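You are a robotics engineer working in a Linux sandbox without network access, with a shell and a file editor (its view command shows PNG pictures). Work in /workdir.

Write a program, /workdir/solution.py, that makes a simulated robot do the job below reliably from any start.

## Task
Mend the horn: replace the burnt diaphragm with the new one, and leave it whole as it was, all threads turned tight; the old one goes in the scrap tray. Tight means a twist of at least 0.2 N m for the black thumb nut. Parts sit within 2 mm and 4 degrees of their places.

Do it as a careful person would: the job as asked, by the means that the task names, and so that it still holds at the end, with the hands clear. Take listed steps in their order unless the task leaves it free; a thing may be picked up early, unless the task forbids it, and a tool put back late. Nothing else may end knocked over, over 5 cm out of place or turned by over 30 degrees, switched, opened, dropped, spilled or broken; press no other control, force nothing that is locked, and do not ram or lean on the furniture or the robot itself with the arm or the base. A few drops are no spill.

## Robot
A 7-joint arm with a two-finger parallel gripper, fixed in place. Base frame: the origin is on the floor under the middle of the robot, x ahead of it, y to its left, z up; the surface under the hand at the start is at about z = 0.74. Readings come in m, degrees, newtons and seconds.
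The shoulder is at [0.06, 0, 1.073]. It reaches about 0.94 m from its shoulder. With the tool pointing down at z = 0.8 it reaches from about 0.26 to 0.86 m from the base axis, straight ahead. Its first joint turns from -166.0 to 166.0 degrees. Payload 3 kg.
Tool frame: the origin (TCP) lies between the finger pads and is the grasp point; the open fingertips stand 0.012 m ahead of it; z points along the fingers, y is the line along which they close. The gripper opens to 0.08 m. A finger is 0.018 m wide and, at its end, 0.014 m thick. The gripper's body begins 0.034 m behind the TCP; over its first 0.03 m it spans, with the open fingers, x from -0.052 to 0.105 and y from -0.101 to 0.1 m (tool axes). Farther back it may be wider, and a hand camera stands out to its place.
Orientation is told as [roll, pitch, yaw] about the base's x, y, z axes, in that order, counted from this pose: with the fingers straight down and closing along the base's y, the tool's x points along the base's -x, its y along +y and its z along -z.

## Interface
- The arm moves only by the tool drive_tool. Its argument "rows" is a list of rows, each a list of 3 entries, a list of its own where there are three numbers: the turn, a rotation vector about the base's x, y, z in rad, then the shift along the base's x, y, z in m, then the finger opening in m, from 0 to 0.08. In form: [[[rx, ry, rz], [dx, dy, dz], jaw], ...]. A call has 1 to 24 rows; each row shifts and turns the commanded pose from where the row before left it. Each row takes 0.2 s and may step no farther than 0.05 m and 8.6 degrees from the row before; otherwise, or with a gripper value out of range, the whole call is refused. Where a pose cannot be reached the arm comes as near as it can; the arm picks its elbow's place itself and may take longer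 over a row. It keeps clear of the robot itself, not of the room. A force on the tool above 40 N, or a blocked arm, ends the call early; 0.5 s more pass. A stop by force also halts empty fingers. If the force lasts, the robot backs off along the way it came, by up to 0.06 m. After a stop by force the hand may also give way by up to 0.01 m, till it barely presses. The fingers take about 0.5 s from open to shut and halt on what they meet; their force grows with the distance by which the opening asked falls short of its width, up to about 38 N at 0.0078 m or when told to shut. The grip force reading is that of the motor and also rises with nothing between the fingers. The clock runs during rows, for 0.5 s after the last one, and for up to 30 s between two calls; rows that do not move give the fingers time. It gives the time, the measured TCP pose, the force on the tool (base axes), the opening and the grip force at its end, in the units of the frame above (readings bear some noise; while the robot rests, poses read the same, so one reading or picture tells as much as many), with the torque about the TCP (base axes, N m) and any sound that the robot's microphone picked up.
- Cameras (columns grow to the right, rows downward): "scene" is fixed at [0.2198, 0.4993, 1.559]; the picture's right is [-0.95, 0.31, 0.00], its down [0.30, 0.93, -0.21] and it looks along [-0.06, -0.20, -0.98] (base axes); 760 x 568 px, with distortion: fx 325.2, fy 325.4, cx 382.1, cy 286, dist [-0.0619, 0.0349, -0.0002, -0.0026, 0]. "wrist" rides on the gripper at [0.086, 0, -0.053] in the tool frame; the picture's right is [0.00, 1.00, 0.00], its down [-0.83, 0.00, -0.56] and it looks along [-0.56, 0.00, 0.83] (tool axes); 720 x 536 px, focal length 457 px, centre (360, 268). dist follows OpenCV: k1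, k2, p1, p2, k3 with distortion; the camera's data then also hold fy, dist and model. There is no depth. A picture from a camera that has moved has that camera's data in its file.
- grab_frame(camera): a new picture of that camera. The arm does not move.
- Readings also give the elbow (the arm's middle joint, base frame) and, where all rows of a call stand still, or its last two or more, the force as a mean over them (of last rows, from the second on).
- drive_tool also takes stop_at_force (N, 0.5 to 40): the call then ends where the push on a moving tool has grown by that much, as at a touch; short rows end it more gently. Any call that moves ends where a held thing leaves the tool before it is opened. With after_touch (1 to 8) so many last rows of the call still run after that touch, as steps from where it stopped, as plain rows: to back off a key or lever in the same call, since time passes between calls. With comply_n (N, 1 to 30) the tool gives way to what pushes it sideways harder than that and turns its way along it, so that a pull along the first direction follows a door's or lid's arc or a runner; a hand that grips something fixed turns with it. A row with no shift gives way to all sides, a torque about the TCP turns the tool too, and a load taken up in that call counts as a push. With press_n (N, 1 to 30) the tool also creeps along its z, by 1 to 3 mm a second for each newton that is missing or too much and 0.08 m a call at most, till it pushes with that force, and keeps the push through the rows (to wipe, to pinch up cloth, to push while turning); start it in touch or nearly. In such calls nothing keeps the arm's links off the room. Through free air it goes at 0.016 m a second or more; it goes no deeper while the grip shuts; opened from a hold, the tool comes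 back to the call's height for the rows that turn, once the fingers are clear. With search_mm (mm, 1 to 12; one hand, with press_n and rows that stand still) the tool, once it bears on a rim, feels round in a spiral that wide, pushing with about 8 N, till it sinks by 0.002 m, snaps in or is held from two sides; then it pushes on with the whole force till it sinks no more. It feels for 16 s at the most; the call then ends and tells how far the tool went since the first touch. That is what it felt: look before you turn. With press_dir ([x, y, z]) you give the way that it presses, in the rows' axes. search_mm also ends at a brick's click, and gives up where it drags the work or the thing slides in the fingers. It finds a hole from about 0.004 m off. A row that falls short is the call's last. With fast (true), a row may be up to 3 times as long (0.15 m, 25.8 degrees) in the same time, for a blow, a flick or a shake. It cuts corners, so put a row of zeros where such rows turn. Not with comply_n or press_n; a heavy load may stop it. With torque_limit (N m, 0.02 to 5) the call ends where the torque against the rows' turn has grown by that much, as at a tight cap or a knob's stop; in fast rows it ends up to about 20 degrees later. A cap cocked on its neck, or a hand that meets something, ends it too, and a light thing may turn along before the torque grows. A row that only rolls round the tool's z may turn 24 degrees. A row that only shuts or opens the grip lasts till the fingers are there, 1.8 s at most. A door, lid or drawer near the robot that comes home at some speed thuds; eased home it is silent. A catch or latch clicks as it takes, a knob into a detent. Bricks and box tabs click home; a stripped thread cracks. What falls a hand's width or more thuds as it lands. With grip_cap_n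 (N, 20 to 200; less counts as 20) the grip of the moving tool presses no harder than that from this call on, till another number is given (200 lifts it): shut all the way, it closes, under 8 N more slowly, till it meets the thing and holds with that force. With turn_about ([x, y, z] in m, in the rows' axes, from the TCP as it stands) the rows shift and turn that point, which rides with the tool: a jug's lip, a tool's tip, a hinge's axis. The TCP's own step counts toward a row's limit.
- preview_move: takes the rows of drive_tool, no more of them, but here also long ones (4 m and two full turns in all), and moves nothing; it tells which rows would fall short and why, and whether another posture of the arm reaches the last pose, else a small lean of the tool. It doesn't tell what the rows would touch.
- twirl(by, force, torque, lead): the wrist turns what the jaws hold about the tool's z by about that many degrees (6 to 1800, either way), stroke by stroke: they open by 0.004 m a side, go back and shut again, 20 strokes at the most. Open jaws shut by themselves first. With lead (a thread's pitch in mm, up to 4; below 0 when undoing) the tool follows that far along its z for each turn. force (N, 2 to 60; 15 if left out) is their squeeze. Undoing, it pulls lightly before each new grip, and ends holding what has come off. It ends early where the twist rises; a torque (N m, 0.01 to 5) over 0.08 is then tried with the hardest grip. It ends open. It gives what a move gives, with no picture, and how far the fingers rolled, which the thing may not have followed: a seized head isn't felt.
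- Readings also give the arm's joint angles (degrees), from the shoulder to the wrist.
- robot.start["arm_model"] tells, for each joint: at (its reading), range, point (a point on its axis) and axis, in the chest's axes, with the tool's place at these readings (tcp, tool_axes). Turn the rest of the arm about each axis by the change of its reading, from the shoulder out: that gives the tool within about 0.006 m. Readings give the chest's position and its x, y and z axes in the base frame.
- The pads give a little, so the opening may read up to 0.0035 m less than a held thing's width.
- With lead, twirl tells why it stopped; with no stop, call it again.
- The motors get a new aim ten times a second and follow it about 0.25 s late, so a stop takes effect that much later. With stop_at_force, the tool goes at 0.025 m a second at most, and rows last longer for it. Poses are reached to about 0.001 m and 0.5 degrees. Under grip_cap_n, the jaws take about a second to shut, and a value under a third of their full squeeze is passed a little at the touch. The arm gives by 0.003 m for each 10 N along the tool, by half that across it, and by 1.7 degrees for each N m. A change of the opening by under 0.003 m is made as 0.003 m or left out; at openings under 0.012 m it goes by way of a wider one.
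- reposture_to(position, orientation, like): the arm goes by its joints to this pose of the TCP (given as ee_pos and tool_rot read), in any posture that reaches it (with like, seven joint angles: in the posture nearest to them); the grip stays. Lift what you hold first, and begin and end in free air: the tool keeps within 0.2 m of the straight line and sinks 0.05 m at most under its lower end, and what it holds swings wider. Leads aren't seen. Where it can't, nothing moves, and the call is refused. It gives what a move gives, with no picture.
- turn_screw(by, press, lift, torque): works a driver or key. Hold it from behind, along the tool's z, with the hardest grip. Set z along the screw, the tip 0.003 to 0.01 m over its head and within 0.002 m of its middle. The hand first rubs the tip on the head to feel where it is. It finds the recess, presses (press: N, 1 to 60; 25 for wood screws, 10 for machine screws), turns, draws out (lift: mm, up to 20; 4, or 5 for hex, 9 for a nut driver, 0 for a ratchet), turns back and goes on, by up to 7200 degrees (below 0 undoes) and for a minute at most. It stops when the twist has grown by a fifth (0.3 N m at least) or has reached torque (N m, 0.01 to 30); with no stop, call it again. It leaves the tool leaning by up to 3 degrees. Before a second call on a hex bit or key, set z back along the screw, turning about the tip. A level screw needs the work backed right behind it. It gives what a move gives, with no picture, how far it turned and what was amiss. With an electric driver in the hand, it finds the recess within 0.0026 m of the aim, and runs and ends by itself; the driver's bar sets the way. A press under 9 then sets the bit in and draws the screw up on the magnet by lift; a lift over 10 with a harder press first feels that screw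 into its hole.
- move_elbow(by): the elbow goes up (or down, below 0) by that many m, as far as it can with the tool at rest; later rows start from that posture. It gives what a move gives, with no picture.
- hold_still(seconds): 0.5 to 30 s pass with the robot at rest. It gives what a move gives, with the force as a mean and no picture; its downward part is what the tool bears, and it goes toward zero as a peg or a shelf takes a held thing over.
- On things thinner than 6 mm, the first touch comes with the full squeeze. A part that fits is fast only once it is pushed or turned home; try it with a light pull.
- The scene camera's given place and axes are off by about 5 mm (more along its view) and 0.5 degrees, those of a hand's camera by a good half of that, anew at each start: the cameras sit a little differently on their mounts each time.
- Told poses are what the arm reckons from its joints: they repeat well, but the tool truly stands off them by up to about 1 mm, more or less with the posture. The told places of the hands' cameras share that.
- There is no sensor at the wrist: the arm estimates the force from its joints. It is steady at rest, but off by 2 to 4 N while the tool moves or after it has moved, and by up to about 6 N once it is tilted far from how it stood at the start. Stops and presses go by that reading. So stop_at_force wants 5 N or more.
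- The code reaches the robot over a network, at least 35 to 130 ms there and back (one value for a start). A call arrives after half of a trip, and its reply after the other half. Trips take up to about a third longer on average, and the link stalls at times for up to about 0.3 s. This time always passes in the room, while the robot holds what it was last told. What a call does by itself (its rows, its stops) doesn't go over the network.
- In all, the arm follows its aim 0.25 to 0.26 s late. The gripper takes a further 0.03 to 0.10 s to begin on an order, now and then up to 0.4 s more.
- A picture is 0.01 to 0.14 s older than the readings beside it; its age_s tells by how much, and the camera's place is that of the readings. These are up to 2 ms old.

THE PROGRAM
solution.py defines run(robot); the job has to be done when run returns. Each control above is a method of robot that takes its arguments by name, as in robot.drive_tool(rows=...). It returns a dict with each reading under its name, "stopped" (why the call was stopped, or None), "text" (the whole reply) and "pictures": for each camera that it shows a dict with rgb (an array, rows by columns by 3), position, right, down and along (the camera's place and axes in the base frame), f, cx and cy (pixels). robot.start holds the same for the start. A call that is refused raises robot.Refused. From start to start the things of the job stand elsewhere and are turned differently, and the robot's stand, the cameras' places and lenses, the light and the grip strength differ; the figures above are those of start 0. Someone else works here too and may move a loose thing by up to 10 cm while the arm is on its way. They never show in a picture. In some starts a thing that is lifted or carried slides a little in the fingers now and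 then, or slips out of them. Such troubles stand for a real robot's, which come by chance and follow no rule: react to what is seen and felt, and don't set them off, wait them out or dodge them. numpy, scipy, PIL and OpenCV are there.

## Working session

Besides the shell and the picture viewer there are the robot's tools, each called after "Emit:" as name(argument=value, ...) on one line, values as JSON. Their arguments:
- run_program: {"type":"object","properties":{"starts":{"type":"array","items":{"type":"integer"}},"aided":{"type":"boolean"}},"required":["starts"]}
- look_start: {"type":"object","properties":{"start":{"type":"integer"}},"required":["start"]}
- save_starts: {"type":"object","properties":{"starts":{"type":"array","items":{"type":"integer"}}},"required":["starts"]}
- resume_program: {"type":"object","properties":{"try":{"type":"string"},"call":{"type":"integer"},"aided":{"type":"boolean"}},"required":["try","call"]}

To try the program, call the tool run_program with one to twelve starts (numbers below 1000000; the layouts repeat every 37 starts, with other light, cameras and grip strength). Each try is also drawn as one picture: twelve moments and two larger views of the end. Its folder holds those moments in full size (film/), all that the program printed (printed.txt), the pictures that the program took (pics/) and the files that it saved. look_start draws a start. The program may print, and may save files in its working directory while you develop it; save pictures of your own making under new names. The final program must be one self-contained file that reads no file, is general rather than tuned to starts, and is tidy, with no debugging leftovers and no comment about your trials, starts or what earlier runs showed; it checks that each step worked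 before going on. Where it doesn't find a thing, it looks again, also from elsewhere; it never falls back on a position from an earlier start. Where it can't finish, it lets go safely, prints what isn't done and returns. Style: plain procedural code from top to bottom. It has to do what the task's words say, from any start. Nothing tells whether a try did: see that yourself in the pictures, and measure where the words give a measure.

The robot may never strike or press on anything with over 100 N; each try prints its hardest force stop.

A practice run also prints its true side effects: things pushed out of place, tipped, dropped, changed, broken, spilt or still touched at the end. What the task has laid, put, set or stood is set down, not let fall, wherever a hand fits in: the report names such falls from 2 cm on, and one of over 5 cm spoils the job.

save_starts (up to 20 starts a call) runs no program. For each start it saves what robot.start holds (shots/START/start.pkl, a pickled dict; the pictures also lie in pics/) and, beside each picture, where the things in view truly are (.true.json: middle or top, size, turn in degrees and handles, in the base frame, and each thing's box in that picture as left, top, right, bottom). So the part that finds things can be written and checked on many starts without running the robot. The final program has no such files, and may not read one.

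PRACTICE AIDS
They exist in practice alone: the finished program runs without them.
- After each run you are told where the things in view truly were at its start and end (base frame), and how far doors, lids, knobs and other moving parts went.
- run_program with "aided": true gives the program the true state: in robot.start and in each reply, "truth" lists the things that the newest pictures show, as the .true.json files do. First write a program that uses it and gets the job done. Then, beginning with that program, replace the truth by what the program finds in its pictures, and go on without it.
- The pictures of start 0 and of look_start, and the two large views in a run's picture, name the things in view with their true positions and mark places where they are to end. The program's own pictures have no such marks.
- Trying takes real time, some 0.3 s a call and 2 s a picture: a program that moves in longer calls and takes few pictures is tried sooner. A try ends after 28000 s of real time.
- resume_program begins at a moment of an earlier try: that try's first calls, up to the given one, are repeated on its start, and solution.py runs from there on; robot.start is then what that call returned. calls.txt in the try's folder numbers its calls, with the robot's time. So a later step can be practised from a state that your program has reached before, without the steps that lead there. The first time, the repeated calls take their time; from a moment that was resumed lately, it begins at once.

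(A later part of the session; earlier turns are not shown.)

```bash
cd /workdir; L=runs/016_start3/log.txt; grep -n "== \|force\|TROUBLE" $L | grep -v "stop_at_force" | cut -c1-250; awk '/== tighten nut 2/,/== tighten nut 3/' $L | grep -v "PIC" | cut -c1-215
```

```text
1:== look the bench over 0
48:== undo nut 1 35.6
119:== undo nut 2 143.2
191:== undo nut 3 251.5
259:== lift the cover off 352
288:== scrap the burnt diaphragm 376.8
340:== seat the new diaphragm 414.2
369:== put the cover back 435.6
380:   drive 2 {} t444.8 p[0.6802, 0.3922, 0.778] r[-0.2, 0.2, 42.4] F[-0.6, 0.0, 2.0] T[0.1, -0.17, 0.28] w0.0162 g52 J[24, 56, 10, 76, -11, 48, -4] stopped in row 1: the force on the tool passed its limit at 40 N (the readings are from after the st
397:== tighten nut 1 457.3
471:== tighten nut 2 591.7
545:== tighten nut 3 754.1
== tighten nut 2 591.7
 pick thumb nut [0.3441, 0.3849, 0.7403] 10 0
   drive 2 {} t592.7 p[0.5343, 0.5827, 0.9253] r[0.0, -0.2, 59.9] F[-0.3, -0.5, -1.2] T[0.08, 0.26, -0.03] w0.0400 g0 J[53, 45, -3, 71, 3, 62, -10]  
   drive 8 {} t594.9 p[0.3439, 0.3849, 0.9249] r[0.1, 0.3, 63.4] F[-0.4, 0.1, 0.3] T[-0.04, 0.15, 0.14] w0.0400 g0 J[55, 1, -1, 140, 0, 37, -9]  
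   drive 4 {} t596.2 p[0.3447, 0.3846, 0.8058] r[0.0, 0.2, 63.4] F[-0.8, 0.5, 1.1] T[-0.16, 0.06, 0.07] w0.0400 g0 J[56, 19, -2, 140, 2, 20, -11]  
      truth horn[0.535, 0.536, 0.801] y1 t0; diap[0.535, 0.537, 0.841] y169 t0; cove[0.535, 0.537, 0.854] y1 t0; nut[0.535, 0.582, 0.862] y175 t0; nut[0.345, 0.385, 0.748] y42 t0; nut[0.247, 0.614, 0.748] y-74 t0; b
  see thumb nut 0.7778 100 [0.3438, 0.3849, 0.7402] False
   drive 2 {} t597.4 p[0.3439, 0.3847, 0.7716] r[-0.1, -0.3, 63.9] F[-0.6, 0.8, 0.5] T[-0.03, 0.18, 0.2] w0.0400 g0 J[55, 24, -1, 139, 2, 15, -12]  
   drive 5 {'stop_at_force': 8} t598.9 p[0.3438, 0.3854, 0.7557] r[-0.1, -0.3, 63.9] F[0.3, 0.4, 1.8] T[0.03, 0.19, 0.23] w0.0400 g0 J[55, 27, -1, 138, 2, 13, -12]  
   drive 2 {} t599.9 p[0.3432, 0.3848, 0.7547] r[0.0, 0.2, 63.4] F[1.3, 1.1, 1.1] T[-0.07, 0.29, 0.24] w0.0400 g0 J[55, 27, -1, 138, 2, 14, -11]  
   drive 2 {} t600.9 p[0.3441, 0.3842, 0.7558] r[0.0, 0.2, 63.3] F[0.0, 0.5, 1.3] T[-0.03, 0.16, 0.17] w0.0400 g0 J[55, 27, -1, 138, 2, 14, -12]  
   drive 2 {} t601.8 p[0.343, 0.3851, 0.7546] r[-0.1, -0.1, 63.7] F[-0.1, -0.9, 1.0] T[0.13, 0.18, 0.11] w0.0400 g0 J[55, 27, -1, 138, 2, 13, -12]  
   drive 2 {} t602.8 p[0.3448, 0.3853, 0.7546] r[0.0, -0.1, 63.7] F[0.1, 0.7, 0.8] T[-0.12, 0.18, 0.14] w0.0400 g0 J[55, 27, -1, 138, 2, 13, -12]  
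   drive 2 {} t603.8 p[0.3441, 0.3845, 0.7557] r[-0.1, -0.1, 63.7] F[0.3, -0.4, 0.6] T[0.08, 0.18, 0.1] w0.0400 g0 J[55, 27, -1, 138, 2, 13, -12]  
   drive 2 {} t604.9 p[0.3441, 0.3845, 0.7557] r[0.0, -0.1, 63.7] F[0.3, -0.4, 0.6] T[0.07, 0.18, 0.1] w0.0248 g52 J[55, 27, -1, 138, 2, 13, -12]  
   drive 4 {'stop_at_force': 15} t606.3 p[0.3438, 0.3843, 0.7678] r[0.0, 0.0, 63.7] F[-1.4, 0.2, -1.2] T[-0.01, -0.1, -0.01] w0.0248 g52 J[55, 25, -1, 139, 2, 15, -12]  
   drive 7 {} t608.2 p[0.3435, 0.3841, 0.9255] r[-0.1, -0.1, 63.7] F[-0.9, 0.6, -0.7] T[0.01, 0.01, 0.12] w0.0248 g52 J[55, 1, -1, 141, 0, 37, -10]  
   drive 18 {} t612.4 p[0.4952, 0.5146, 0.9253] r[0.2, 0.2, -175.6] F[-0.9, 2.0, -1.0] T[-0.31, 0.13, 0.1] w0.0248 g52 J[41, 31, 9, 97, -6, 52, -130]  
   drive 2 {} t613.4 p[0.4956, 0.5144, 0.9189] r[-0.2, -0.2, -175.1] F[-1.2, 0.7, 1.2] T[-0.19, 0.05, 0.25] w0.0248 g52 J[40, 31, 10, 97, -6, 51, -131]  
      truth horn[0.535, 0.536, 0.801] y1 t0; diap[0.535, 0.537, 0.841] y169 t0; cove[0.535, 0.537, 0.854] y1 t0; nut[0.535, 0.582, 0.862] y175 t0; nut[0.495, 0.514, 0.911] y164 t0; nut[0.247, 0.614, 0.748] y-74 t0; 
  held thumb nut 0.6367 61 [-1.1335, -0.4923, 15.2288] [-1.0182, 0.1237, -57.2866] -0.003111
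  horn 0.5472 348 [-0.8869, 0.515, -0.3694]
   drive 3 {} t614.6 p[0.494, 0.5145, 0.8823] r[0.2, 0.1, -175.1] F[-1.5, -0.4, 0.7] T[0.03, -0.09, 0.09] w0.0248 g52 J[42, 34, 8, 98, -6, 47, -131]  
   drive 2 {} t615.5 p[0.4941, 0.5145, 0.8824] r[0.2, 0.1, -175.1] F[-1.4, -0.3, 0.7] T[0.02, -0.09, 0.09] w0.0248 g52 J[42, 34, 8, 98, -6, 47, -131]  
   drive 2 {} t616.5 p[0.4949, 0.5136, 0.8832] r[-0.1, -0.2, -175.6] F[-0.6, 1.2, -1.0] T[-0.14, 0.01, 0.03] w0.0248 g52 J[42, 34, 8, 98, -6, 47, -131]  
   drive 2 {} t617.5 p[0.4949, 0.5135, 0.8831] r[-0.1, -0.2, -175.1] F[-0.7, 2.4, -0.1] T[-0.27, -0.02, 0.05] w0.0248 g52 J[42, 34, 8, 98, -6, 47, -131]  
   drive 2 {} t618.4 p[0.4942, 0.5144, 0.8834] r[0.2, 0.1, -175.1] F[-0.9, 1.0, 0.4] T[-0.13, 0.03, 0.12] w0.0248 g52 J[42, 34, 8, 98, -6, 48, -131]  
   drive 3 {'stop_at_force': 6} t619.8 p[0.4948, 0.5136, 0.8756] r[0.2, 0.0, -175.1] F[-2.1, -4.8, -0.6] T[0.18, 0.15, 0.08] w0.0248 g52 J[42, 35, 8, 98, -6, 47, -131] stopped in row 3: the force on the tool changed
  first touch [0.1651, -0.5749, -0.3485]
   drive 10 {} t622.4 p[0.4924, 0.5135, 0.8759] r[0.0, 0.2, 4.5] F[-4.5, -3.8, -1.6] T[-0.03, -0.01, 0.1] w0.0245 g52 J[70, 37, -23, 98, 18, 48, 34]  
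   drive 2 {} t623.3 p[0.4924, 0.5135, 0.8759] r[0.0, 0.3, 4.5] F[-5.6, -3.5, -3.6] T[0.0, 0.04, 0.08] w0.0245 g52 J[70, 37, -23, 97, 18, 48, 34]  
  pull 0
   drive 20 {} t628.7 p[0.4923, 0.5136, 0.8764] r[0.1, 0.2, 4.3] F[-5.2, -3.8, 0.2] T[0.1, 0.16, 0.23] w0.0245 g52 J[70, 37, -23, 98, 18, 48, 34]  
   drive 20 {} t634.0 p[0.4922, 0.5137, 0.8761] r[0.0, 0.4, 4.4] F[-5.4, -3.6, -0.7] T[0.19, 0.38, 0.14] w0.0245 g52 J[69, 37, -22, 97, 18, 49, 34]  
   drive 20 {} t639.2 p[0.4917, 0.5137, 0.8756] r[0.0, 0.6, 4.7] F[-7.1, -3.1, 0.0] T[0.17, 0.0, -0.11] w0.0245 g52 J[69, 37, -22, 97, 18, 49, 34]  
   drive 20 {} t644.5 p[0.4919, 0.5138, 0.8754] r[0.0, 0.5, 4.5] F[-6.5, -4.3, 2.2] T[0.05, 0.08, 0.12] w0.0245 g52 J[70, 37, -23, 97, 19, 49, 33]  
   drive 20 {} t649.7 p[0.4917, 0.5136, 0.8746] r[-0.1, 0.4, 4.6] F[-6.1, -2.9, 0.2] T[-0.14, 0.01, 0.17] w0.0245 g52 J[70, 37, -23, 97, 19, 49, 33]  
   drive 20 {} t655.3 p[0.4915, 0.5136, 0.8742] r[-0.1, 0.3, 4.4] F[-8.9, -4.9, 1.0] T[0.08, -0.06, 0.09] w0.0245 g52 J[69, 37, -22, 97, 18, 48, 34]  
   drive 20 {} t660.6 p[0.4919, 0.5139, 0.8732] r[-0.1, 0.6, 4.7] F[-5.8, -2.6, 0.6] T[0.1, -0.23, -0.05] w0.0245 g52 J[70, 37, -23, 97, 19, 49, 33]  
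   drive 20 {} t665.8 p[0.4921, 0.514, 0.8731] r[0.0, 0.4, 4.6] F[-5.9, -4.3, 0.6] T[0.12, 0.08, 0.04] w0.0245 g52 J[70, 37, -23, 97, 19, 48, 33]  
   drive 20 {} t671.2 p[0.4918, 0.514, 0.8727] r[-0.1, 0.4, 4.5] F[-5.3, -2.3, 0.3] T[-0.11, 0.07, 0.06] w0.0245 g52 J[70, 37, -23, 97, 18, 48, 34]  
   drive 20 {} t676.5 p[0.4918, 0.5142, 0.8722] r[-0.2, 0.2, 4.3] F[-5.9, -4.0, 2.4] T[0.01, 0.12, -0.09] w0.0245 g52 J[70, 37, -23, 97, 19, 48, 34]  
   drive 9 {} t679.5 p[0.4946, 0.5144, 0.8721] r[0.2, 0.2, -174.8] F[-0.6, -1.2, 1.3] T[0.06, 0.14, 0.27] w0.0364 g0 J[41, 35, 9, 98, -8, 46, -130]  
twirl 323 t730.6 p[0.4926, 0.5138, 0.8725] r[0.0, 0.3, -163.3] F[-0.9, 0.1, 1.2] T[0.04, 0.01, 0.05] w0.0389 g0 J[47, 34, 2, 98, -2, 46, -145] the twist at the wrist rose to the torque asked for 
   drive 3 {} t731.8 p[0.4922, 0.514, 0.9224] r[0.0, 0.3, -163.3] F[-1.3, -0.1, 0.7] T[-0.04, -0.03, 0.05] w0.0389 g0 J[47, 30, 3, 98, -2, 51, -145]  
   drive 15 {} t735.4 p[0.4958, 0.514, 0.9251] r[-0.1, -0.1, 94.7] F[-0.7, 0.8, 0.2] T[-0.05, -0.02, 0.07] w0.0389 g0 J[60, 31, -13, 97, 8, 52, -50]  
   drive 2 {} t736.3 p[0.4942, 0.5141, 0.9193] r[0.2, 0.2, 94.8] F[-0.3, -0.1, 1.6] T[0.08, 0.09, 0.11] w0.0389 g0 J[62, 32, -14, 97, 9, 52, -50]  
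      truth horn[0.533, 0.537, 0.801] y0 t0; diap[0.533, 0.537, 0.841] y168 t0; cove[0.533, 0.538, 0.854] y0 t0; nut[0.533, 0.583, 0.862] y174 t0; nut[0.493, 0.514, 0.862] y124 t0; nut[0.247, 0.614, 0.748] y-74 t0; 
  horn 0.689 511 [-2.5093, 0.5993, 0.0099]
   drive 2 {} t737.4 p[0.4918, 0.5136, 0.8863] r[-0.1, -0.1, 94.8] F[-1.3, 1.0, -0.8] T[-0.11, -0.14, 0.05] w0.0389 g0 J[61, 34, -13, 98, 10, 48, -51]  
   drive 2 {} t738.3 p[0.4924, 0.5145, 0.8864] r[-0.1, -0.1, 94.8] F[-0.7, -0.1, 0.8] T[-0.02, -0.11, 0.03] w0.0389 g0 J[61, 34, -13, 98, 10, 48, -51]  
   drive 5 {'stop_at_force': 8} t739.9 p[0.4916, 0.5152, 0.8697] r[-0.1, -0.1, 94.8] F[-0.7, -0.2, 2.6] T[-0.01, 0.07, 0.1] w0.0389 g0 J[61, 36, -13, 98, 10, 46, -51]  
   drive 2 {} t740.9 p[0.4924, 0.5143, 0.8695] r[-0.1, -0.1, 94.8] F[-0.6, 1.0, 1.7] T[-0.17, 0.09, 0.05] w0.0389 g0 J[61, 36, -13, 98, 10, 46, -51]  
   drive 2 {} t742.0 p[0.4928, 0.5141, 0.8695] r[-0.1, -0.1, 94.8] F[1.2, 0.4, 0.7] T[-0.17, -0.27, 0.01] w0.0252 g52 J[61, 36, -13, 98, 10, 46, -51]  
   drive 5 {} t743.6 p[0.4929, 0.5139, 0.8695] r[0.0, -0.1, 89.3] F[1.6, 2.8, 0.0] T[-0.34, 0.25, 0.25] w0.0248 g52 J[62, 36, -13, 98, 11, 46, -46]  
  tighten 0.25
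   drive 5 {} t745.1 p[0.4929, 0.514, 0.8695] r[0.0, -0.1, 83.1] F[0.2, 0.8, 0.4] T[-0.32, 0.41, -0.02] w0.0245 g52 J[62, 36, -14, 98, 12, 46, -40]  
  tighten -0.02
   drive 5 {} t746.7 p[0.4929, 0.5138, 0.8695] r[0.0, -0.1, 77.7] F[0.8, -1.4, 0.0] T[-0.01, 0.29, 0.59] w0.0245 g52 J[63, 36, -15, 98, 12, 46, -35]  
  tighten 0.59
   drive 5 {} t748.2 p[0.4929, 0.5143, 0.8695] r[0.0, -0.1, 71.7] F[2.9, 2.7, -0.1] T[-0.05, 0.29, 0.76] w0.0245 g52 J[64, 36, -16, 98, 13, 46, -29]  
  tighten 0.76
   drive 5 {} t749.8 p[0.493, 0.5143, 0.8695] r[0.0, 0.1, 65.4] F[3.1, 2.8, 2.5] T[0.01, 0.28, 0.53] w0.0248 g52 J[66, 37, -19, 98, 15, 47, -24]  
  tighten 0.53
   drive 5 {} t751.4 p[0.4931, 0.5144, 0.8695] r[0.0, 0.1, 59.4] F[5.6, 2.4, 1.2] T[-0.14, 0.04, 0.43] w0.0252 g52 J[67, 37, -19, 98, 16, 47, -19]  
  tighten 0.43
   drive 2 {} t752.9 p[0.4931, 0.5144, 0.8695] r[0.0, 0.1, 59.4] F[0.2, 1.3, 1.2] T[-0.15, 0.12, 0.12] w0.0400 g0 J[67, 37, -19, 98, 16, 47, -19]  
   drive 3 {} t754.1 p[0.4927, 0.5135, 0.9192] r[0.0, 0.1, 58.9] F[-0.1, 0.3, -0.5] T[0.13, 0.15, 0.04] w0.0400 g0 J[67, 32, -20, 97, 13, 52, -17]  
      truth horn[0.533, 0.537, 0.801] y0 t0; diap[0.532, 0.536, 0.841] y168 t0; cove[0.532, 0.537, 0.854] y0 t0; nut[0.533, 0.583, 0.862] y174 t0; nut[0.493, 0.514, 0.862] y120 t0; nut[0.247, 0.614, 0.748] y-74 t0; 
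nut down 0.7024 [0.0033, 0.0094, -1.0296]
== tighten nut 3 754.1
```

View /workdir/runs/016_start3/film.png

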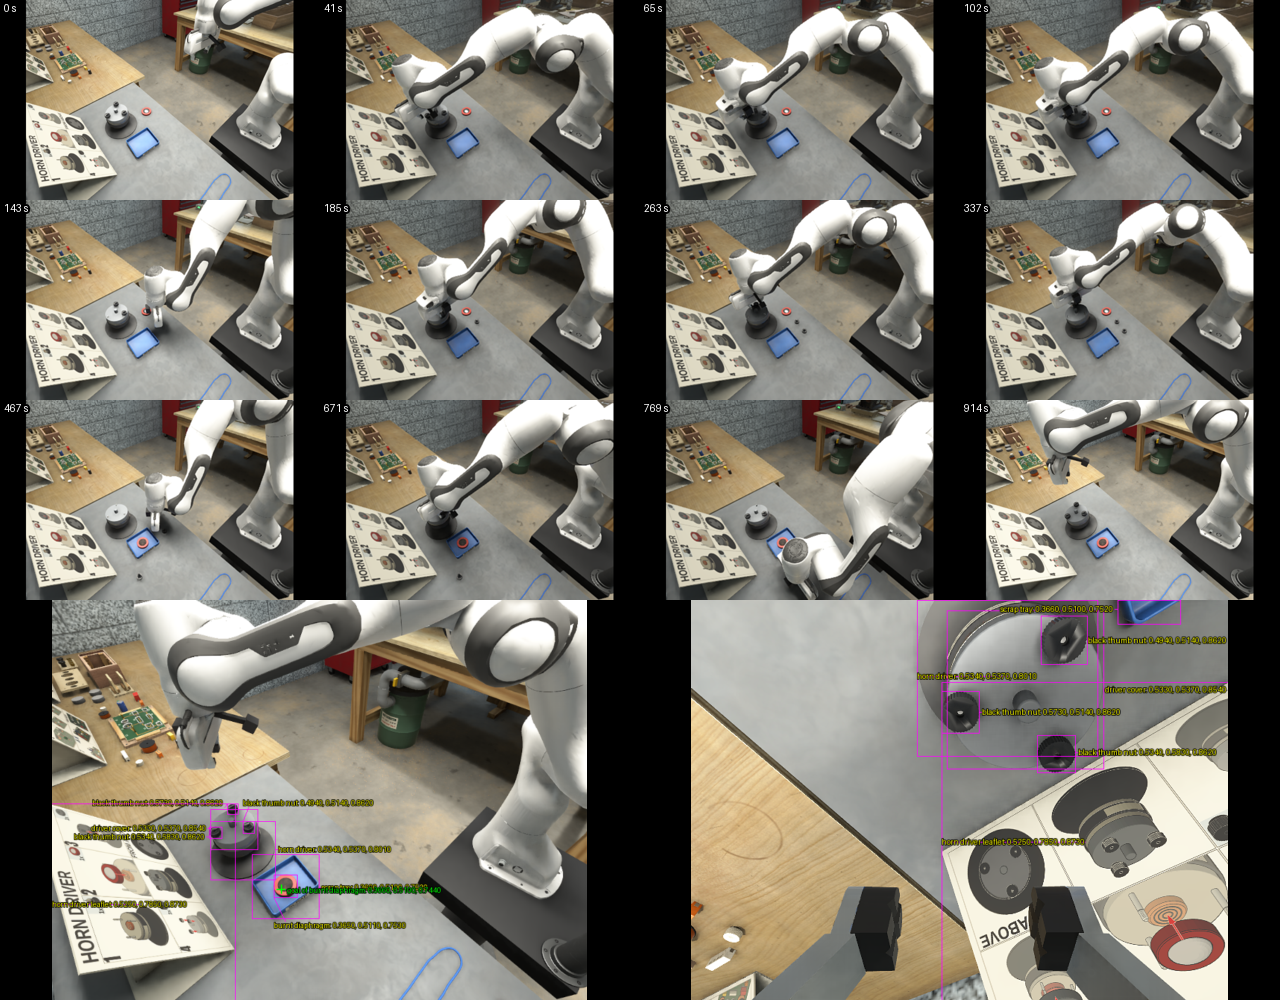

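```bash
cd /workdir && L=runs/016_start3/log.txt; sed -n '259,396p' $L | grep -v "PIC" | sed 's/J\[.*\]  *$//' | cut -c1-200; grep -n -A12 "^ *1[0-9][0-9]\b" runs/016_start3/calls.txt | head -5
```

```text
== lift the cover off 352
 pick cover [0.5339, 0.5359, 0.8324] 40 0
   drive 5 {} t353.8 p[0.2478, 0.6117, 0.9251] r[0.0, 0.1, 92.8] F[-0.5, -0.6, 0.1] T[0.08, -0.05, -0.04] w0.0356 g0 
   drive 9 {} t356.9 p[0.5343, 0.5366, 0.9251] r[-0.1, 0.1, 88.6] F[0.7, 0.3, 1.1] T[-0.07, 0.18, 0.08] w0.0396 g0 
   drive 2 {} t358.7 p[0.5336, 0.5357, 0.9202] r[-0.1, 0.0, 88.6] F[0.0, -0.2, 0.7] T[0.01, 0.15, 0.07] w0.0396 g0 
      truth horn[0.537, 0.535, 0.801] y0 t0; diap[0.518, 0.374, 0.749] y-162 t0; cove[0.537, 0.536, 0.854] y0 t0; nut[0.417, 0.377, 0.748] y56 t0; nut[0.345, 0.385, 0.748] y42 t0; nut[0.247, 0.614, 0.
  horn 0.793 445 [1.6604, -0.3975, 0.0517]
  see cover 0.7327 402 [0.5355, 0.5355, 0.8323] False
   drive 2 {} t359.8 p[0.5355, 0.5355, 0.8917] r[0.2, 0.0, 88.3] F[-0.7, -0.8, 1.0] T[0.08, 0.04, -0.07] w0.0396 g0 
   drive 6 {'stop_at_force': 8} t361.5 p[0.536, 0.535, 0.8696] r[0.2, 0.0, 88.3] F[-0.5, -0.2, 0.9] T[0.04, 0.0, 0.19] w0.0396 g0 
   drive 2 {} t362.5 p[0.5352, 0.5356, 0.8694] r[0.2, 0.0, 88.3] F[-0.2, -0.5, 1.7] T[0.07, 0.0, 0.22] w0.0396 g0 
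   drive 2 {} t363.6 p[0.5355, 0.5351, 0.8692] r[-0.1, -0.4, 88.3] F[1.9, 0.4, -0.6] T[-0.16, 0.25, 0.16] w0.0169 g52 
   drive 10 {'stop_at_force': 15} t366.2 p[0.5348, 0.5354, 0.9051] r[-0.1, -0.4, 88.3] F[-0.8, 0.0, -1.4] T[-0.12, -0.01, -0.05] w0.0169 g52 
 set down cover [0.6799, 0.3922, 0.7404] 10 -0.4
   drive 2 {} t367.3 p[0.5351, 0.5356, 0.9257] r[-0.1, -0.4, 88.3] F[-0.1, -0.1, -1.4] T[0.06, 0.11, 0.02] w0.0169 g52 
   drive 8 {} t369.4 p[0.6795, 0.3918, 0.9248] r[-0.4, -0.1, 42.7] F[0.2, 0.1, -1.9] T[0.02, 0.14, 0.14] w0.0169 g52 
   drive 5 {} t371.0 p[0.679, 0.3919, 0.8275] r[0.2, -0.5, 42.2] F[-0.1, -1.2, -0.8] T[0.13, 0.09, -0.12] w0.0169 g52 
      truth horn[0.536, 0.535, 0.802] y0 t0; diap[0.518, 0.374, 0.749] y-162 t0; cove[0.679, 0.392, 0.812] y-46 t0; nut[0.417, 0.377, 0.748] y56 t0; nut[0.345, 0.385, 0.748] y42 t0; nut[0.247, 0.614, 
  held cover 0.7468 306 [0.2871, 0.7334, 36.5561] [-0.4385, -0.0456, -57.2941] -0.4616
   drive 2 {} t372.0 p[0.6811, 0.3916, 0.8026] r[0.2, -0.5, 42.2] F[-1.0, 0.1, -1.5] T[-0.12, -0.08, 0.04] w0.0169 g52 
   drive 9 {'stop_at_force': 6} t374.4 p[0.6809, 0.3918, 0.7773] r[0.0, -0.5, 42.2] F[-0.5, -0.7, 1.7] T[0.08, -0.04, 0.09] w0.0169 g52 J[26, 55, 8, 77, -8, 47, -5] stopped in row 9: the force on the 
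  touch True [0.4941, 0.1512, 0.3422]
   drive 2 {} t375.6 p[0.6803, 0.3912, 0.7771] r[0.0, -0.5, 42.1] F[-0.2, -0.7, 2.3] T[0.09, 0.07, 0.07] w0.0266 g0 
   drive 3 {} t376.8 p[0.6803, 0.3919, 0.827] r[0.1, -0.5, 42.1] F[0.4, -0.4, -0.3] T[0.04, 0.04, 0.14] w0.0266 g0 
      truth horn[0.536, 0.535, 0.802] y0 t0; diap[0.518, 0.374, 0.749] y-162 t0; cove[0.681, 0.392, 0.762] y-46 t0; nut[0.417, 0.377, 0.748] y56 t0; nut[0.345, 0.385, 0.748] y42 t0; nut[0.247, 0.614, 
  see cover 0.7263 389 [0.68, 0.3924, 0.7403] False
== scrap the burnt diaphragm 376.8
 pick burnt diaphragm [0.5356, 0.5355, 0.8324] 40 2
   drive 4 {} t378.6 p[0.6803, 0.3914, 0.9258] r[0.0, -0.5, 42.1] F[0.4, -0.3, 0.7] T[-0.05, 0.08, 0.1] w0.0266 g0 
   drive 8 {} t380.9 p[0.535, 0.5358, 0.9245] r[-0.2, 2.3, 88.7] F[0.9, 0.5, 0.0] T[-0.22, 0.25, 0.2] w0.0763 g0 
   drive 2 {} t381.8 p[0.536, 0.5353, 0.8963] r[0.3, 1.9, 88.1] F[-0.3, -0.2, 0.8] T[0.14, 0.05, 0.04] w0.0763 g0 
      truth horn[0.536, 0.535, 0.802] y0 t0; diap[0.518, 0.374, 0.749] y-162 t0; cove[0.681, 0.392, 0.762] y-46 t0; nut[0.417, 0.377, 0.748] y56 t0; nut[0.345, 0.385, 0.748] y42 t0; nut[0.247, 0.614, 
  horn 0.7287 694 [-0.4848, -0.1391, -0.3361]
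  see burnt diaphragm 0.9312 212 [0.5349, 0.5361, 0.8315] False
  ring colours burnt diaphragm [5.026500225067139, 3.9870998859405518, 3.7843000888824463] [4.226200103759766, 4.141300201416016, 4.003799915313721]
   drive 2 {} t382.9 p[0.5353, 0.5418, 0.8663] r[0.2, 1.9, 88.6] F[0.8, -1.1, -0.4] T[0.06, 0.01, 0.16] w0.0763 g0 
   drive 6 {'stop_at_force': 8} t384.6 p[0.5352, 0.542, 0.846] r[0.2, 1.9, 88.6] F[-1.6, 1.3, 1.8] T[-0.18, -0.08, 0.13] w0.0763 g0 
   drive 2 {} t385.6 p[0.5351, 0.542, 0.8458] r[-0.2, 2.3, 88.1] F[0.3, 1.5, 1.0] T[-0.17, 0.12, 0.06] w0.0763 g0 
   drive 2 {} t387.3 p[0.5356, 0.542, 0.8459] r[-0.2, 2.2, 88.4] F[2.4, -0.9, 1.4] T[-0.09, 0.03, 0.07] w0.0569 g52 
   drive 10 {'stop_at_force': 15} t389.8 p[0.5354, 0.5422, 0.8815] r[-0.2, 2.2, 88.4] F[0.4, 0.0, -0.6] T[0.03, 0.1, 0.04] w0.0569 g52 
   drive 3 {} t391.0 p[0.5345, 0.5422, 0.9255] r[-0.2, 2.2, 88.4] F[0.0, -0.7, -0.3] T[0.04, 0.29, 0.18] w0.0569 g52 
   drive 10 {} t393.6 p[0.3282, 0.4478, 1.001] r[-0.1, 9.7, 58.9] F[0.2, 0.2, -0.8] T[-0.13, 0.13, 0.14] w0.0569 g51 
      truth horn[0.536, 0.535, 0.802] y0 t0; diap[0.518, 0.374, 0.749] y-162 t0; cove[0.681, 0.392, 0.762] y-46 t0; nut[0.417, 0.377, 0.748] y56 t0; nut[0.345, 0.385, 0.748] y42 t0; nut[0.247, 0.614, 
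  tray [0.3629, 0.4877] [0.083, 0.1103] 85.24
   drive 7 {} t395.6 p[0.3811, 0.4142, 1.0563] r[-0.2, 10.2, 99.0] F[0.1, 1.0, -1.3] T[0.0, 0.18, 0.19] w0.0569 g51 
      truth horn[0.536, 0.535, 0.802] y0 t0; diap[0.518, 0.374, 0.749] y-162 t0; cove[0.681, 0.392, 0.762] y-46 t0; nut[0.417, 0.377, 0.748] y56 t0; nut[0.345, 0.385, 0.748] y42 t0; nut[0.247, 0.614, 
  tray [0.3631, 0.4734] [0.056, 0.108] 90
   drive 12 {} t398.7 p[0.2733, 0.4791, 1.0564] r[0.3, 9.9, 19.5] F[0.9, -1.5, 0.3] T[0.17, 0.1, 0.08] w0.0562 g49 
      truth horn[0.536, 0.535, 0.802] y0 t0; diap[0.518, 0.374, 0.749] y-162 t0; cove[0.681, 0.392, 0.762] y-46 t0; nut[0.417, 0.377, 0.748] y56 t0; nut[0.345, 0.385, 0.748] y42 t0; nut[0.247, 0.614, 
  tray [0.3444, 0.4659] [0.0538, 0.0771] 33.69
   drive 8 {} t400.9 p[0.2343, 0.4898, 1.1315] r[-0.1, 8.0, 70.0] F[-0.7, 0.9, -1.6] T[-0.03, 0.01, 0.04] w0.0562 g47 
      truth horn[0.536, 0.535, 0.802] y0 t0; diap[0.518, 0.374, 0.749] y-162 t0; cove[0.681, 0.392, 0.762] y-46 t0; nut[0.417, 0.377, 0.748] y56 t0; nut[0.345, 0.385, 0.748] y42 t0; nut[0.247, 0.614, 
  tray [0.3659, 0.5108] [0.1291, 0.1075] 86.42
 set down burnt diaphragm [0.3659, 0.5108, 0.7444] -40 2.2
   drive 10 {} t403.6 p[0.3713, 0.5123, 0.9243] r[-0.1, 2.3, 19.4] F[-0.6, -0.8, 1.5] T[0.08, 0.06, 0.28] w0.0562 g48 
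   drive 5 {} t405.2 p[0.3716, 0.5129, 0.8087] r[-0.2, 2.4, 18.9] F[-0.6, 0.8, 1.1] T[-0.09, 0.1, 0.16] w0.0562 g48 
      truth horn[0.536, 0.535, 0.802] y0 t0; diap[0.518, 0.374, 0.749] y-162 t0; cove[0.681, 0.392, 0.762] y-46 t0; nut[0.417, 0.377, 0.748] y56 t0; nut[0.345, 0.385, 0.748] y42 t0; nut[0.247, 0.614, 
  held burnt diaphragm 0.4715 182 [6.3816, 0.183, 16.4278] [2.6667, -0.8796, -57.2269] -0.002853
   drive 2 {} t406.2 p[0.3724, 0.5135, 0.7861] r[-1.1, 2.4, 19.3] F[-1.5, 1.0, -0.9] T[-0.14, -0.19, 0.08] w0.0562 g48 
   drive 9 {'stop_at_force': 6} t408.4 p[0.3726, 0.5134, 0.7611] r[-1.2, 2.4, 19.3] F[0.0, 0.8, 0.6] T[-0.08, 0.07, 0.12] w0.0562 g48 J[44, 40, 13, 111, -15, 32, 49] stopped in row 8: the force on the
  touch True [-0.044, 0.2302, 0.5862]
   drive 2 {} t409.6 p[0.3726, 0.5135, 0.7611] r[-1.2, 2.4, 19.3] F[0.0, 0.8, 0.8] T[-0.07, 0.09, 0.12] w0.0680 g0 
   drive 3 {} t410.7 p[0.3726, 0.5129, 0.8114] r[-1.1, 2.4, 19.3] F[-1.0, -0.2, 1.5] T[-0.13, 0.04, 0.11] w0.0680 g0 
      truth horn[0.536, 0.535, 0.802] y0 t0; diap[0.518, 0.374, 0.749] y-162 t0; cove[0.681, 0.392, 0.762] y-46 t0; nut[0.417, 0.377, 0.748] y56 t0; nut[0.345, 0.385, 0.748] y42 t0; nut[0.247, 0.614, 
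  see burnt diaphragm 0.9228 211 [0.3643, 0.5116, 0.744] False
  ring colours burnt diaphragm [4.783999919891357, 3.966399908065796, 3.802799940109253] [4.130099773406982, 4.014800071716309, 3.8812999725341797]
   drive 4 {} t412.2 p[0.3725, 0.513, 0.9257] r[-1.1, 2.4, 19.3] F[0.0, 0.0, -1.3] T[-0.03, 0.12, 0.1] w0.0680 g0 
   drive 7 {} t414.2 p[0.3286, 0.4484, 1.0013] r[0.0, 10.0, 58.8] F[-1.4, 0.9, -0.1] T[-0.09, -0.02, 0.09] w0.0680 g0 
      truth horn[0.536, 0.535, 0.802] y0 t0; diap[0.518, 0.374, 0.749] y-162 t0; cove[0.681, 0.392, 0.762] y-46 t0; nut[0.417, 0.377, 0.748] y56 t0; nut[0.345, 0.385, 0.748] y42 t0; nut[0.247, 0.614, 
  tray [0.3646, 0.5107] [0.1279, 0.1104] 86.63
== seat the new diaphragm 414.2
 pick new diaphragm [0.5158, 0.3749, 0.7403] 20 0
   drive 7 {} t416.4 p[0.5167, 0.375, 0.9249] r[0.0, -0.1, 59.4] F[-3.1, 0.6, 1.1] T[-0.11, -0.38, 0.11] w0.0760 g0 
   drive 5 {} t418.0 p[0.515, 0.3746, 0.8044] r[0.1, 0.1, 59.5] F[0.8, 1.0, 0.8] T[-0.17, 0.22, 0.08] w0.0760 g0 
      truth horn[0.536, 0.535, 0.802] y0 t0; diap[0.518, 0.374, 0.749] y-162 t0; cove[0.681, 0.392, 0.762] y-46 t0; nut[0.417, 0.377, 0.748] y56 t0; nut[0.345, 0.385, 0.748] y42 t0; nut[0.247, 0.614, 
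  see new diaphragm 0.8638 212 [0.5171, 0.3747, 0.7399] False
  ring colours new diaphragm [4.415500164031982, 3.5362000465393066, 3.3777999877929688] [4.493500232696533, 4.4791998863220215, 4.4274001121521]
   drive 2 {} t419.0 p[0.5176, 0.3753, 0.7744] r[0.1, 0.0, 59.5] F[-0.7, 0.7, 1.3] T[-0.05, 0.11, 0.12] w0.0760 g0 
   drive 2 {} t420.0 p[0.5172, 0.3749, 0.7739] r[0.1, 0.0, 59.5] F[0.1, 1.3, 0.5] T[-0.11, 0.15, 0.1] w0.0760 g0 
   drive 5 {'stop_at_force': 8} t421.5 p[0.5173, 0.3747, 0.7537] r[0.1, 0.0, 59.5] F[-1.3, 0.5, 1.1] T[0.05, -0.08, 0.25] w0.0760 g0 
   drive 2 {} t422.5 p[0.5173, 0.3747, 0.7539] r[0.1, 0.0, 59.5] F[-1.1, 0.6, 1.2] T[0.04, -0.06, 0.26] w0.0760 g0 
   drive 2 {} t424.2 p[0.5174, 0.3747, 0.7539] r[0.0, 0.0, 59.5] F[-1.2, 0.5, 1.2] T[0.05, -0.08, 0.27] w0.0569 g52 
   drive 4 {'stop_at_force': 15} t425.5 p[0.517, 0.3748, 0.7661] r[0.1, 0.0, 59.5] F[0.4, 0.3, -1.4] T[0.11, 0.06, 0.14] w0.0569 g52 
   drive 7 {} t427.5 p[0.5168, 0.3746, 0.925] r[0.1, 0.0, 59.5] F[-0.5, 0.1, 1.0] T[0.06, -0.02, 0.22] w0.0569 g52 
   drive 7 {} t429.5 p[0.5351, 0.5357, 0.9259] r[-0.3, -0.2, 30.6] F[0.5, -1.3, -0.9] T[0.11, 0.21, 0.12] w0.0569 g52 
   drive 2 {} t430.4 p[0.5353, 0.5356, 0.9083] r[0.0, 0.4, 30.6] F[-0.4, 0.0, 1.6] T[0.07, 0.17, 0.15] w0.0569 g52 
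      truth horn[0.536, 0.535, 0.802] y0 t0; diap[0.535, 0.535, 0.904] y169 t0; cove[0.681, 0.392, 0.762] y-46 t0; nut[0.417, 0.377, 0.748] y56 t0; nut[0.345, 0.385, 0.748] y42 t0; nut[0.247, 0.614, 0
  held new diaphragm 0.7687 168 [0.3779, 0.521, 13.7713] [0.3721, -0.1284, -57.2944] -0.0002635
  horn 0.8051 422 [-0.2958, 0.3298, -0.2927]
   drive 3 {} t431.7 p[0.5356, 0.5357, 0.8576] r[0.0, 0.4, 30.6] F[-0.2, -0.1, -0.3] T[0.03, 0.05, 0.23] w0.0569 g52 
   drive 4 {'stop_at_force': 6} t433.2 p[0.5361, 0.5354, 0.8456] r[0.0, 0.4, 30.6] F[-0.5, -0.5, 1.6] T[0.17, 0.0, 0.22] w0.0569 g52 J[38, 46, 12, 84, -10, 51, 23] stopped in row 4: the force on the t
  first touch [0.6617, -0.1331, -0.5697]
   drive 2 {} t434.4 p[0.5361, 0.5354, 0.8456] r[0.0, 0.4, 30.6] F[-0.4, -0.4, 1.4] T[0.19, 0.0, 0.22] w0.0677 g0 
   drive 3 {} t435.6 p[0.5355, 0.5355, 0.8953] r[0.0, 0.4, 30.6] F[-0.8, -0.1, 1.2] T[0.14, -0.15, 0.05] w0.0677 g0 
      truth horn[0.536, 0.535, 0.802] y0 t0; diap[0.536, 0.535, 0.841] y169 t0; cove[0.681, 0.392, 0.762] y-46 t0; nut[0.417, 0.377, 0.748] y56 t0; nut[0.345, 0.385, 0.748] y42 t0; nut[0.247, 0.614, 0
mounted new diaphragm 0.8598 [0.3714, -0.0295, -0.8662] [-0.3797, -0.0806, 57.2945]
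== put the cover back 435.6
 pick cover [0.68, 0.3924, 0.7403] 10 0
   drive 2 {} t436.6 p[0.5355, 0.5353, 0.9259] r[0.0, 0.4, 30.6] F[0.7, -0.5, 0.5] T[0.1, -0.02, 0.05] w0.0677 g0 
   drive 7 {} t438.7 p[0.6796, 0.3922, 0.925] r[-0.2, 0.0, 42.4] F[-0.8, 1.7, 0.5] T[-0.18, 0.07, 0.11] w0.0400 g0 
   drive 4 {} t440.1 p[0.6798, 0.3931, 0.8269] r[-0.2, -0.2, 42.4] F[-0.5, -0.4, 1.1] T[0.09, 0.16, 0.19] w0.0400 g0 
      truth horn[0.536, 0.535, 0.802] y0 t0; diap[0.536, 0.535, 0.841] y169 t0; cove[0.681, 0.392, 0.762] y-46 t0; nut[0.417, 0.377, 0.748] y56 t0; nut[0.345, 0.385, 0.748] y42 t0; nut[0.247, 0.614, 0
  see cover 0.7262 403 [0.6802, 0.3922, 0.7403] False
   drive 2 {} t441.1 p[0.6805, 0.3921, 0.801] r[0.3, -0.2, 42.4] F[-1.3, 0.2, 0.1] T[-0.04, -0.11, 0.15] w0.0400 g0 
   drive 6 {'stop_at_force': 8} t442.9 p[0.6807, 0.3919, 0.7763] r[0.3, -0.2, 42.4] F[0.7, 1.1, 1.7] T[-0.12, -0.06, 0.27] w0.0400 g0 
   drive 2 {} t443.9 p[0.6803, 0.3922, 0.7778] r[-0.2, 0.2, 42.4] F[0.1, 1.2, 1.1] T[-0.03, -0.11, 0.23] w0.0400 g0 
   drive 2 {} t444.8 p[0.6802, 0.3922, 0.778] r[-0.2, 0.2, 42.4] F[-0.6, 0.0, 2.0] T[0.1, -0.17, 0.28] w0.0162 g52 J[24, 56, 10, 76, -11, 48, -4] stopped in row 1: the force on the tool passed its lim
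   drive 4 {'stop_at_force': 15} t446.1 p[0.6799, 0.3921, 0.7899] r[-0.2, 0.2, 42.4] F[-0.8, 0.0, -2.5] T[-0.1, -0.06, 0.05] w0.0162 g52 
   drive 6 {} t447.9 p[0.6799, 0.3926, 0.9256] r[-0.2, 0.2, 42.4] F[-0.2, -0.7, -1.0] T[-0.05, 0.02, 0.16] w0.0162 g52 
   drive 8 {} t450.0 p[0.5351, 0.5356, 0.9318] r[-0.1, 0.2, 88.6] F[-0.3, 0.0, -2.0] T[0.06, -0.1, 0.05] w0.0162 g52 
      truth horn[0.536, 0.535, 0.802] y0 t0; diap[0.536, 0.535, 0.841] y169 t0; cove[0.535, 0.536, 0.916] y0 t0; nut[0.417, 0.377, 0.748] y56 t0; nut[0.345, 0.385, 0.748] y42 t0; nut[0.247, 0.614, 0.7
  held cover 0.7892 309 [-0.9253, 1.0104, 37.4468] [0.3224, -0.1134, -57.2948] -0.1868
  horn 0.9042 163 [0.351, -0.2319, 0.075]
   drive 2 {} t451.1 p[0.5365, 0.5339, 0.9036] r[-0.1, 0.3, 89.1] F[-0.6, -0.4, -0.7] T[-0.08, 0.01, 0.08] w0.0162 g52 
   drive 2 {} t452.0 p[0.5358, 0.5348, 0.9041] r[-0.1, 0.3, 89.0] F[0.7, -0.2, -1.2] T[-0.09, 0.14, 0.07] w0.0162 g52 
   drive 10 {'stop_at_force': 6} t454.9 p[0.5361, 0.5351, 0.8699] r[-0.1, 0.2, 89.0] F[-0.6, 0.3, 2.6] T[-0.4, 0.05, -0.02] w0.0162 g53 J[31, 45, 21, 84, -18, 53, -30] stopped in row 10: the force on 
  first touch [0.0392, 0.346, 0.0467]
   drive 2 {} t456.1 p[0.5361, 0.5351, 0.8699] r[-0.1, 0.2, 89.1] F[0.2, 0.7, 1.3] T[-0.25, 0.13, 0.03] w0.0274 g0 
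   drive 3 {} t457.3 p[0.5358, 0.535, 0.9198] r[-0.1, 0.2, 89.1] F[-0.6, 0.7, -1.6] T[0.01, 0.15, -0.07] w0.0274 g0 
      truth horn[0.536, 0.535, 0.801] y0 t0; diap[0.536, 0.535, 0.841] y169 t0; cove[0.536, 0.536, 0.854] y1 t0; nut[0.417, 0.377, 0.748] y56 t0; nut[0.345, 0.385, 0.748] y42 t0; nut[0.247, 0.614, 0.7
mounted cover 0.7851 [-0.1604, 0.4566, 0.0881] [0.0503, 0.4705, 57.2938]
100:100 205.4 s drive_tool
101:101 210.8 s drive_tool
102:102 211.7 s drive_tool
103:103 217.1 s drive_tool
104:104 218.0 s drive_tool
```

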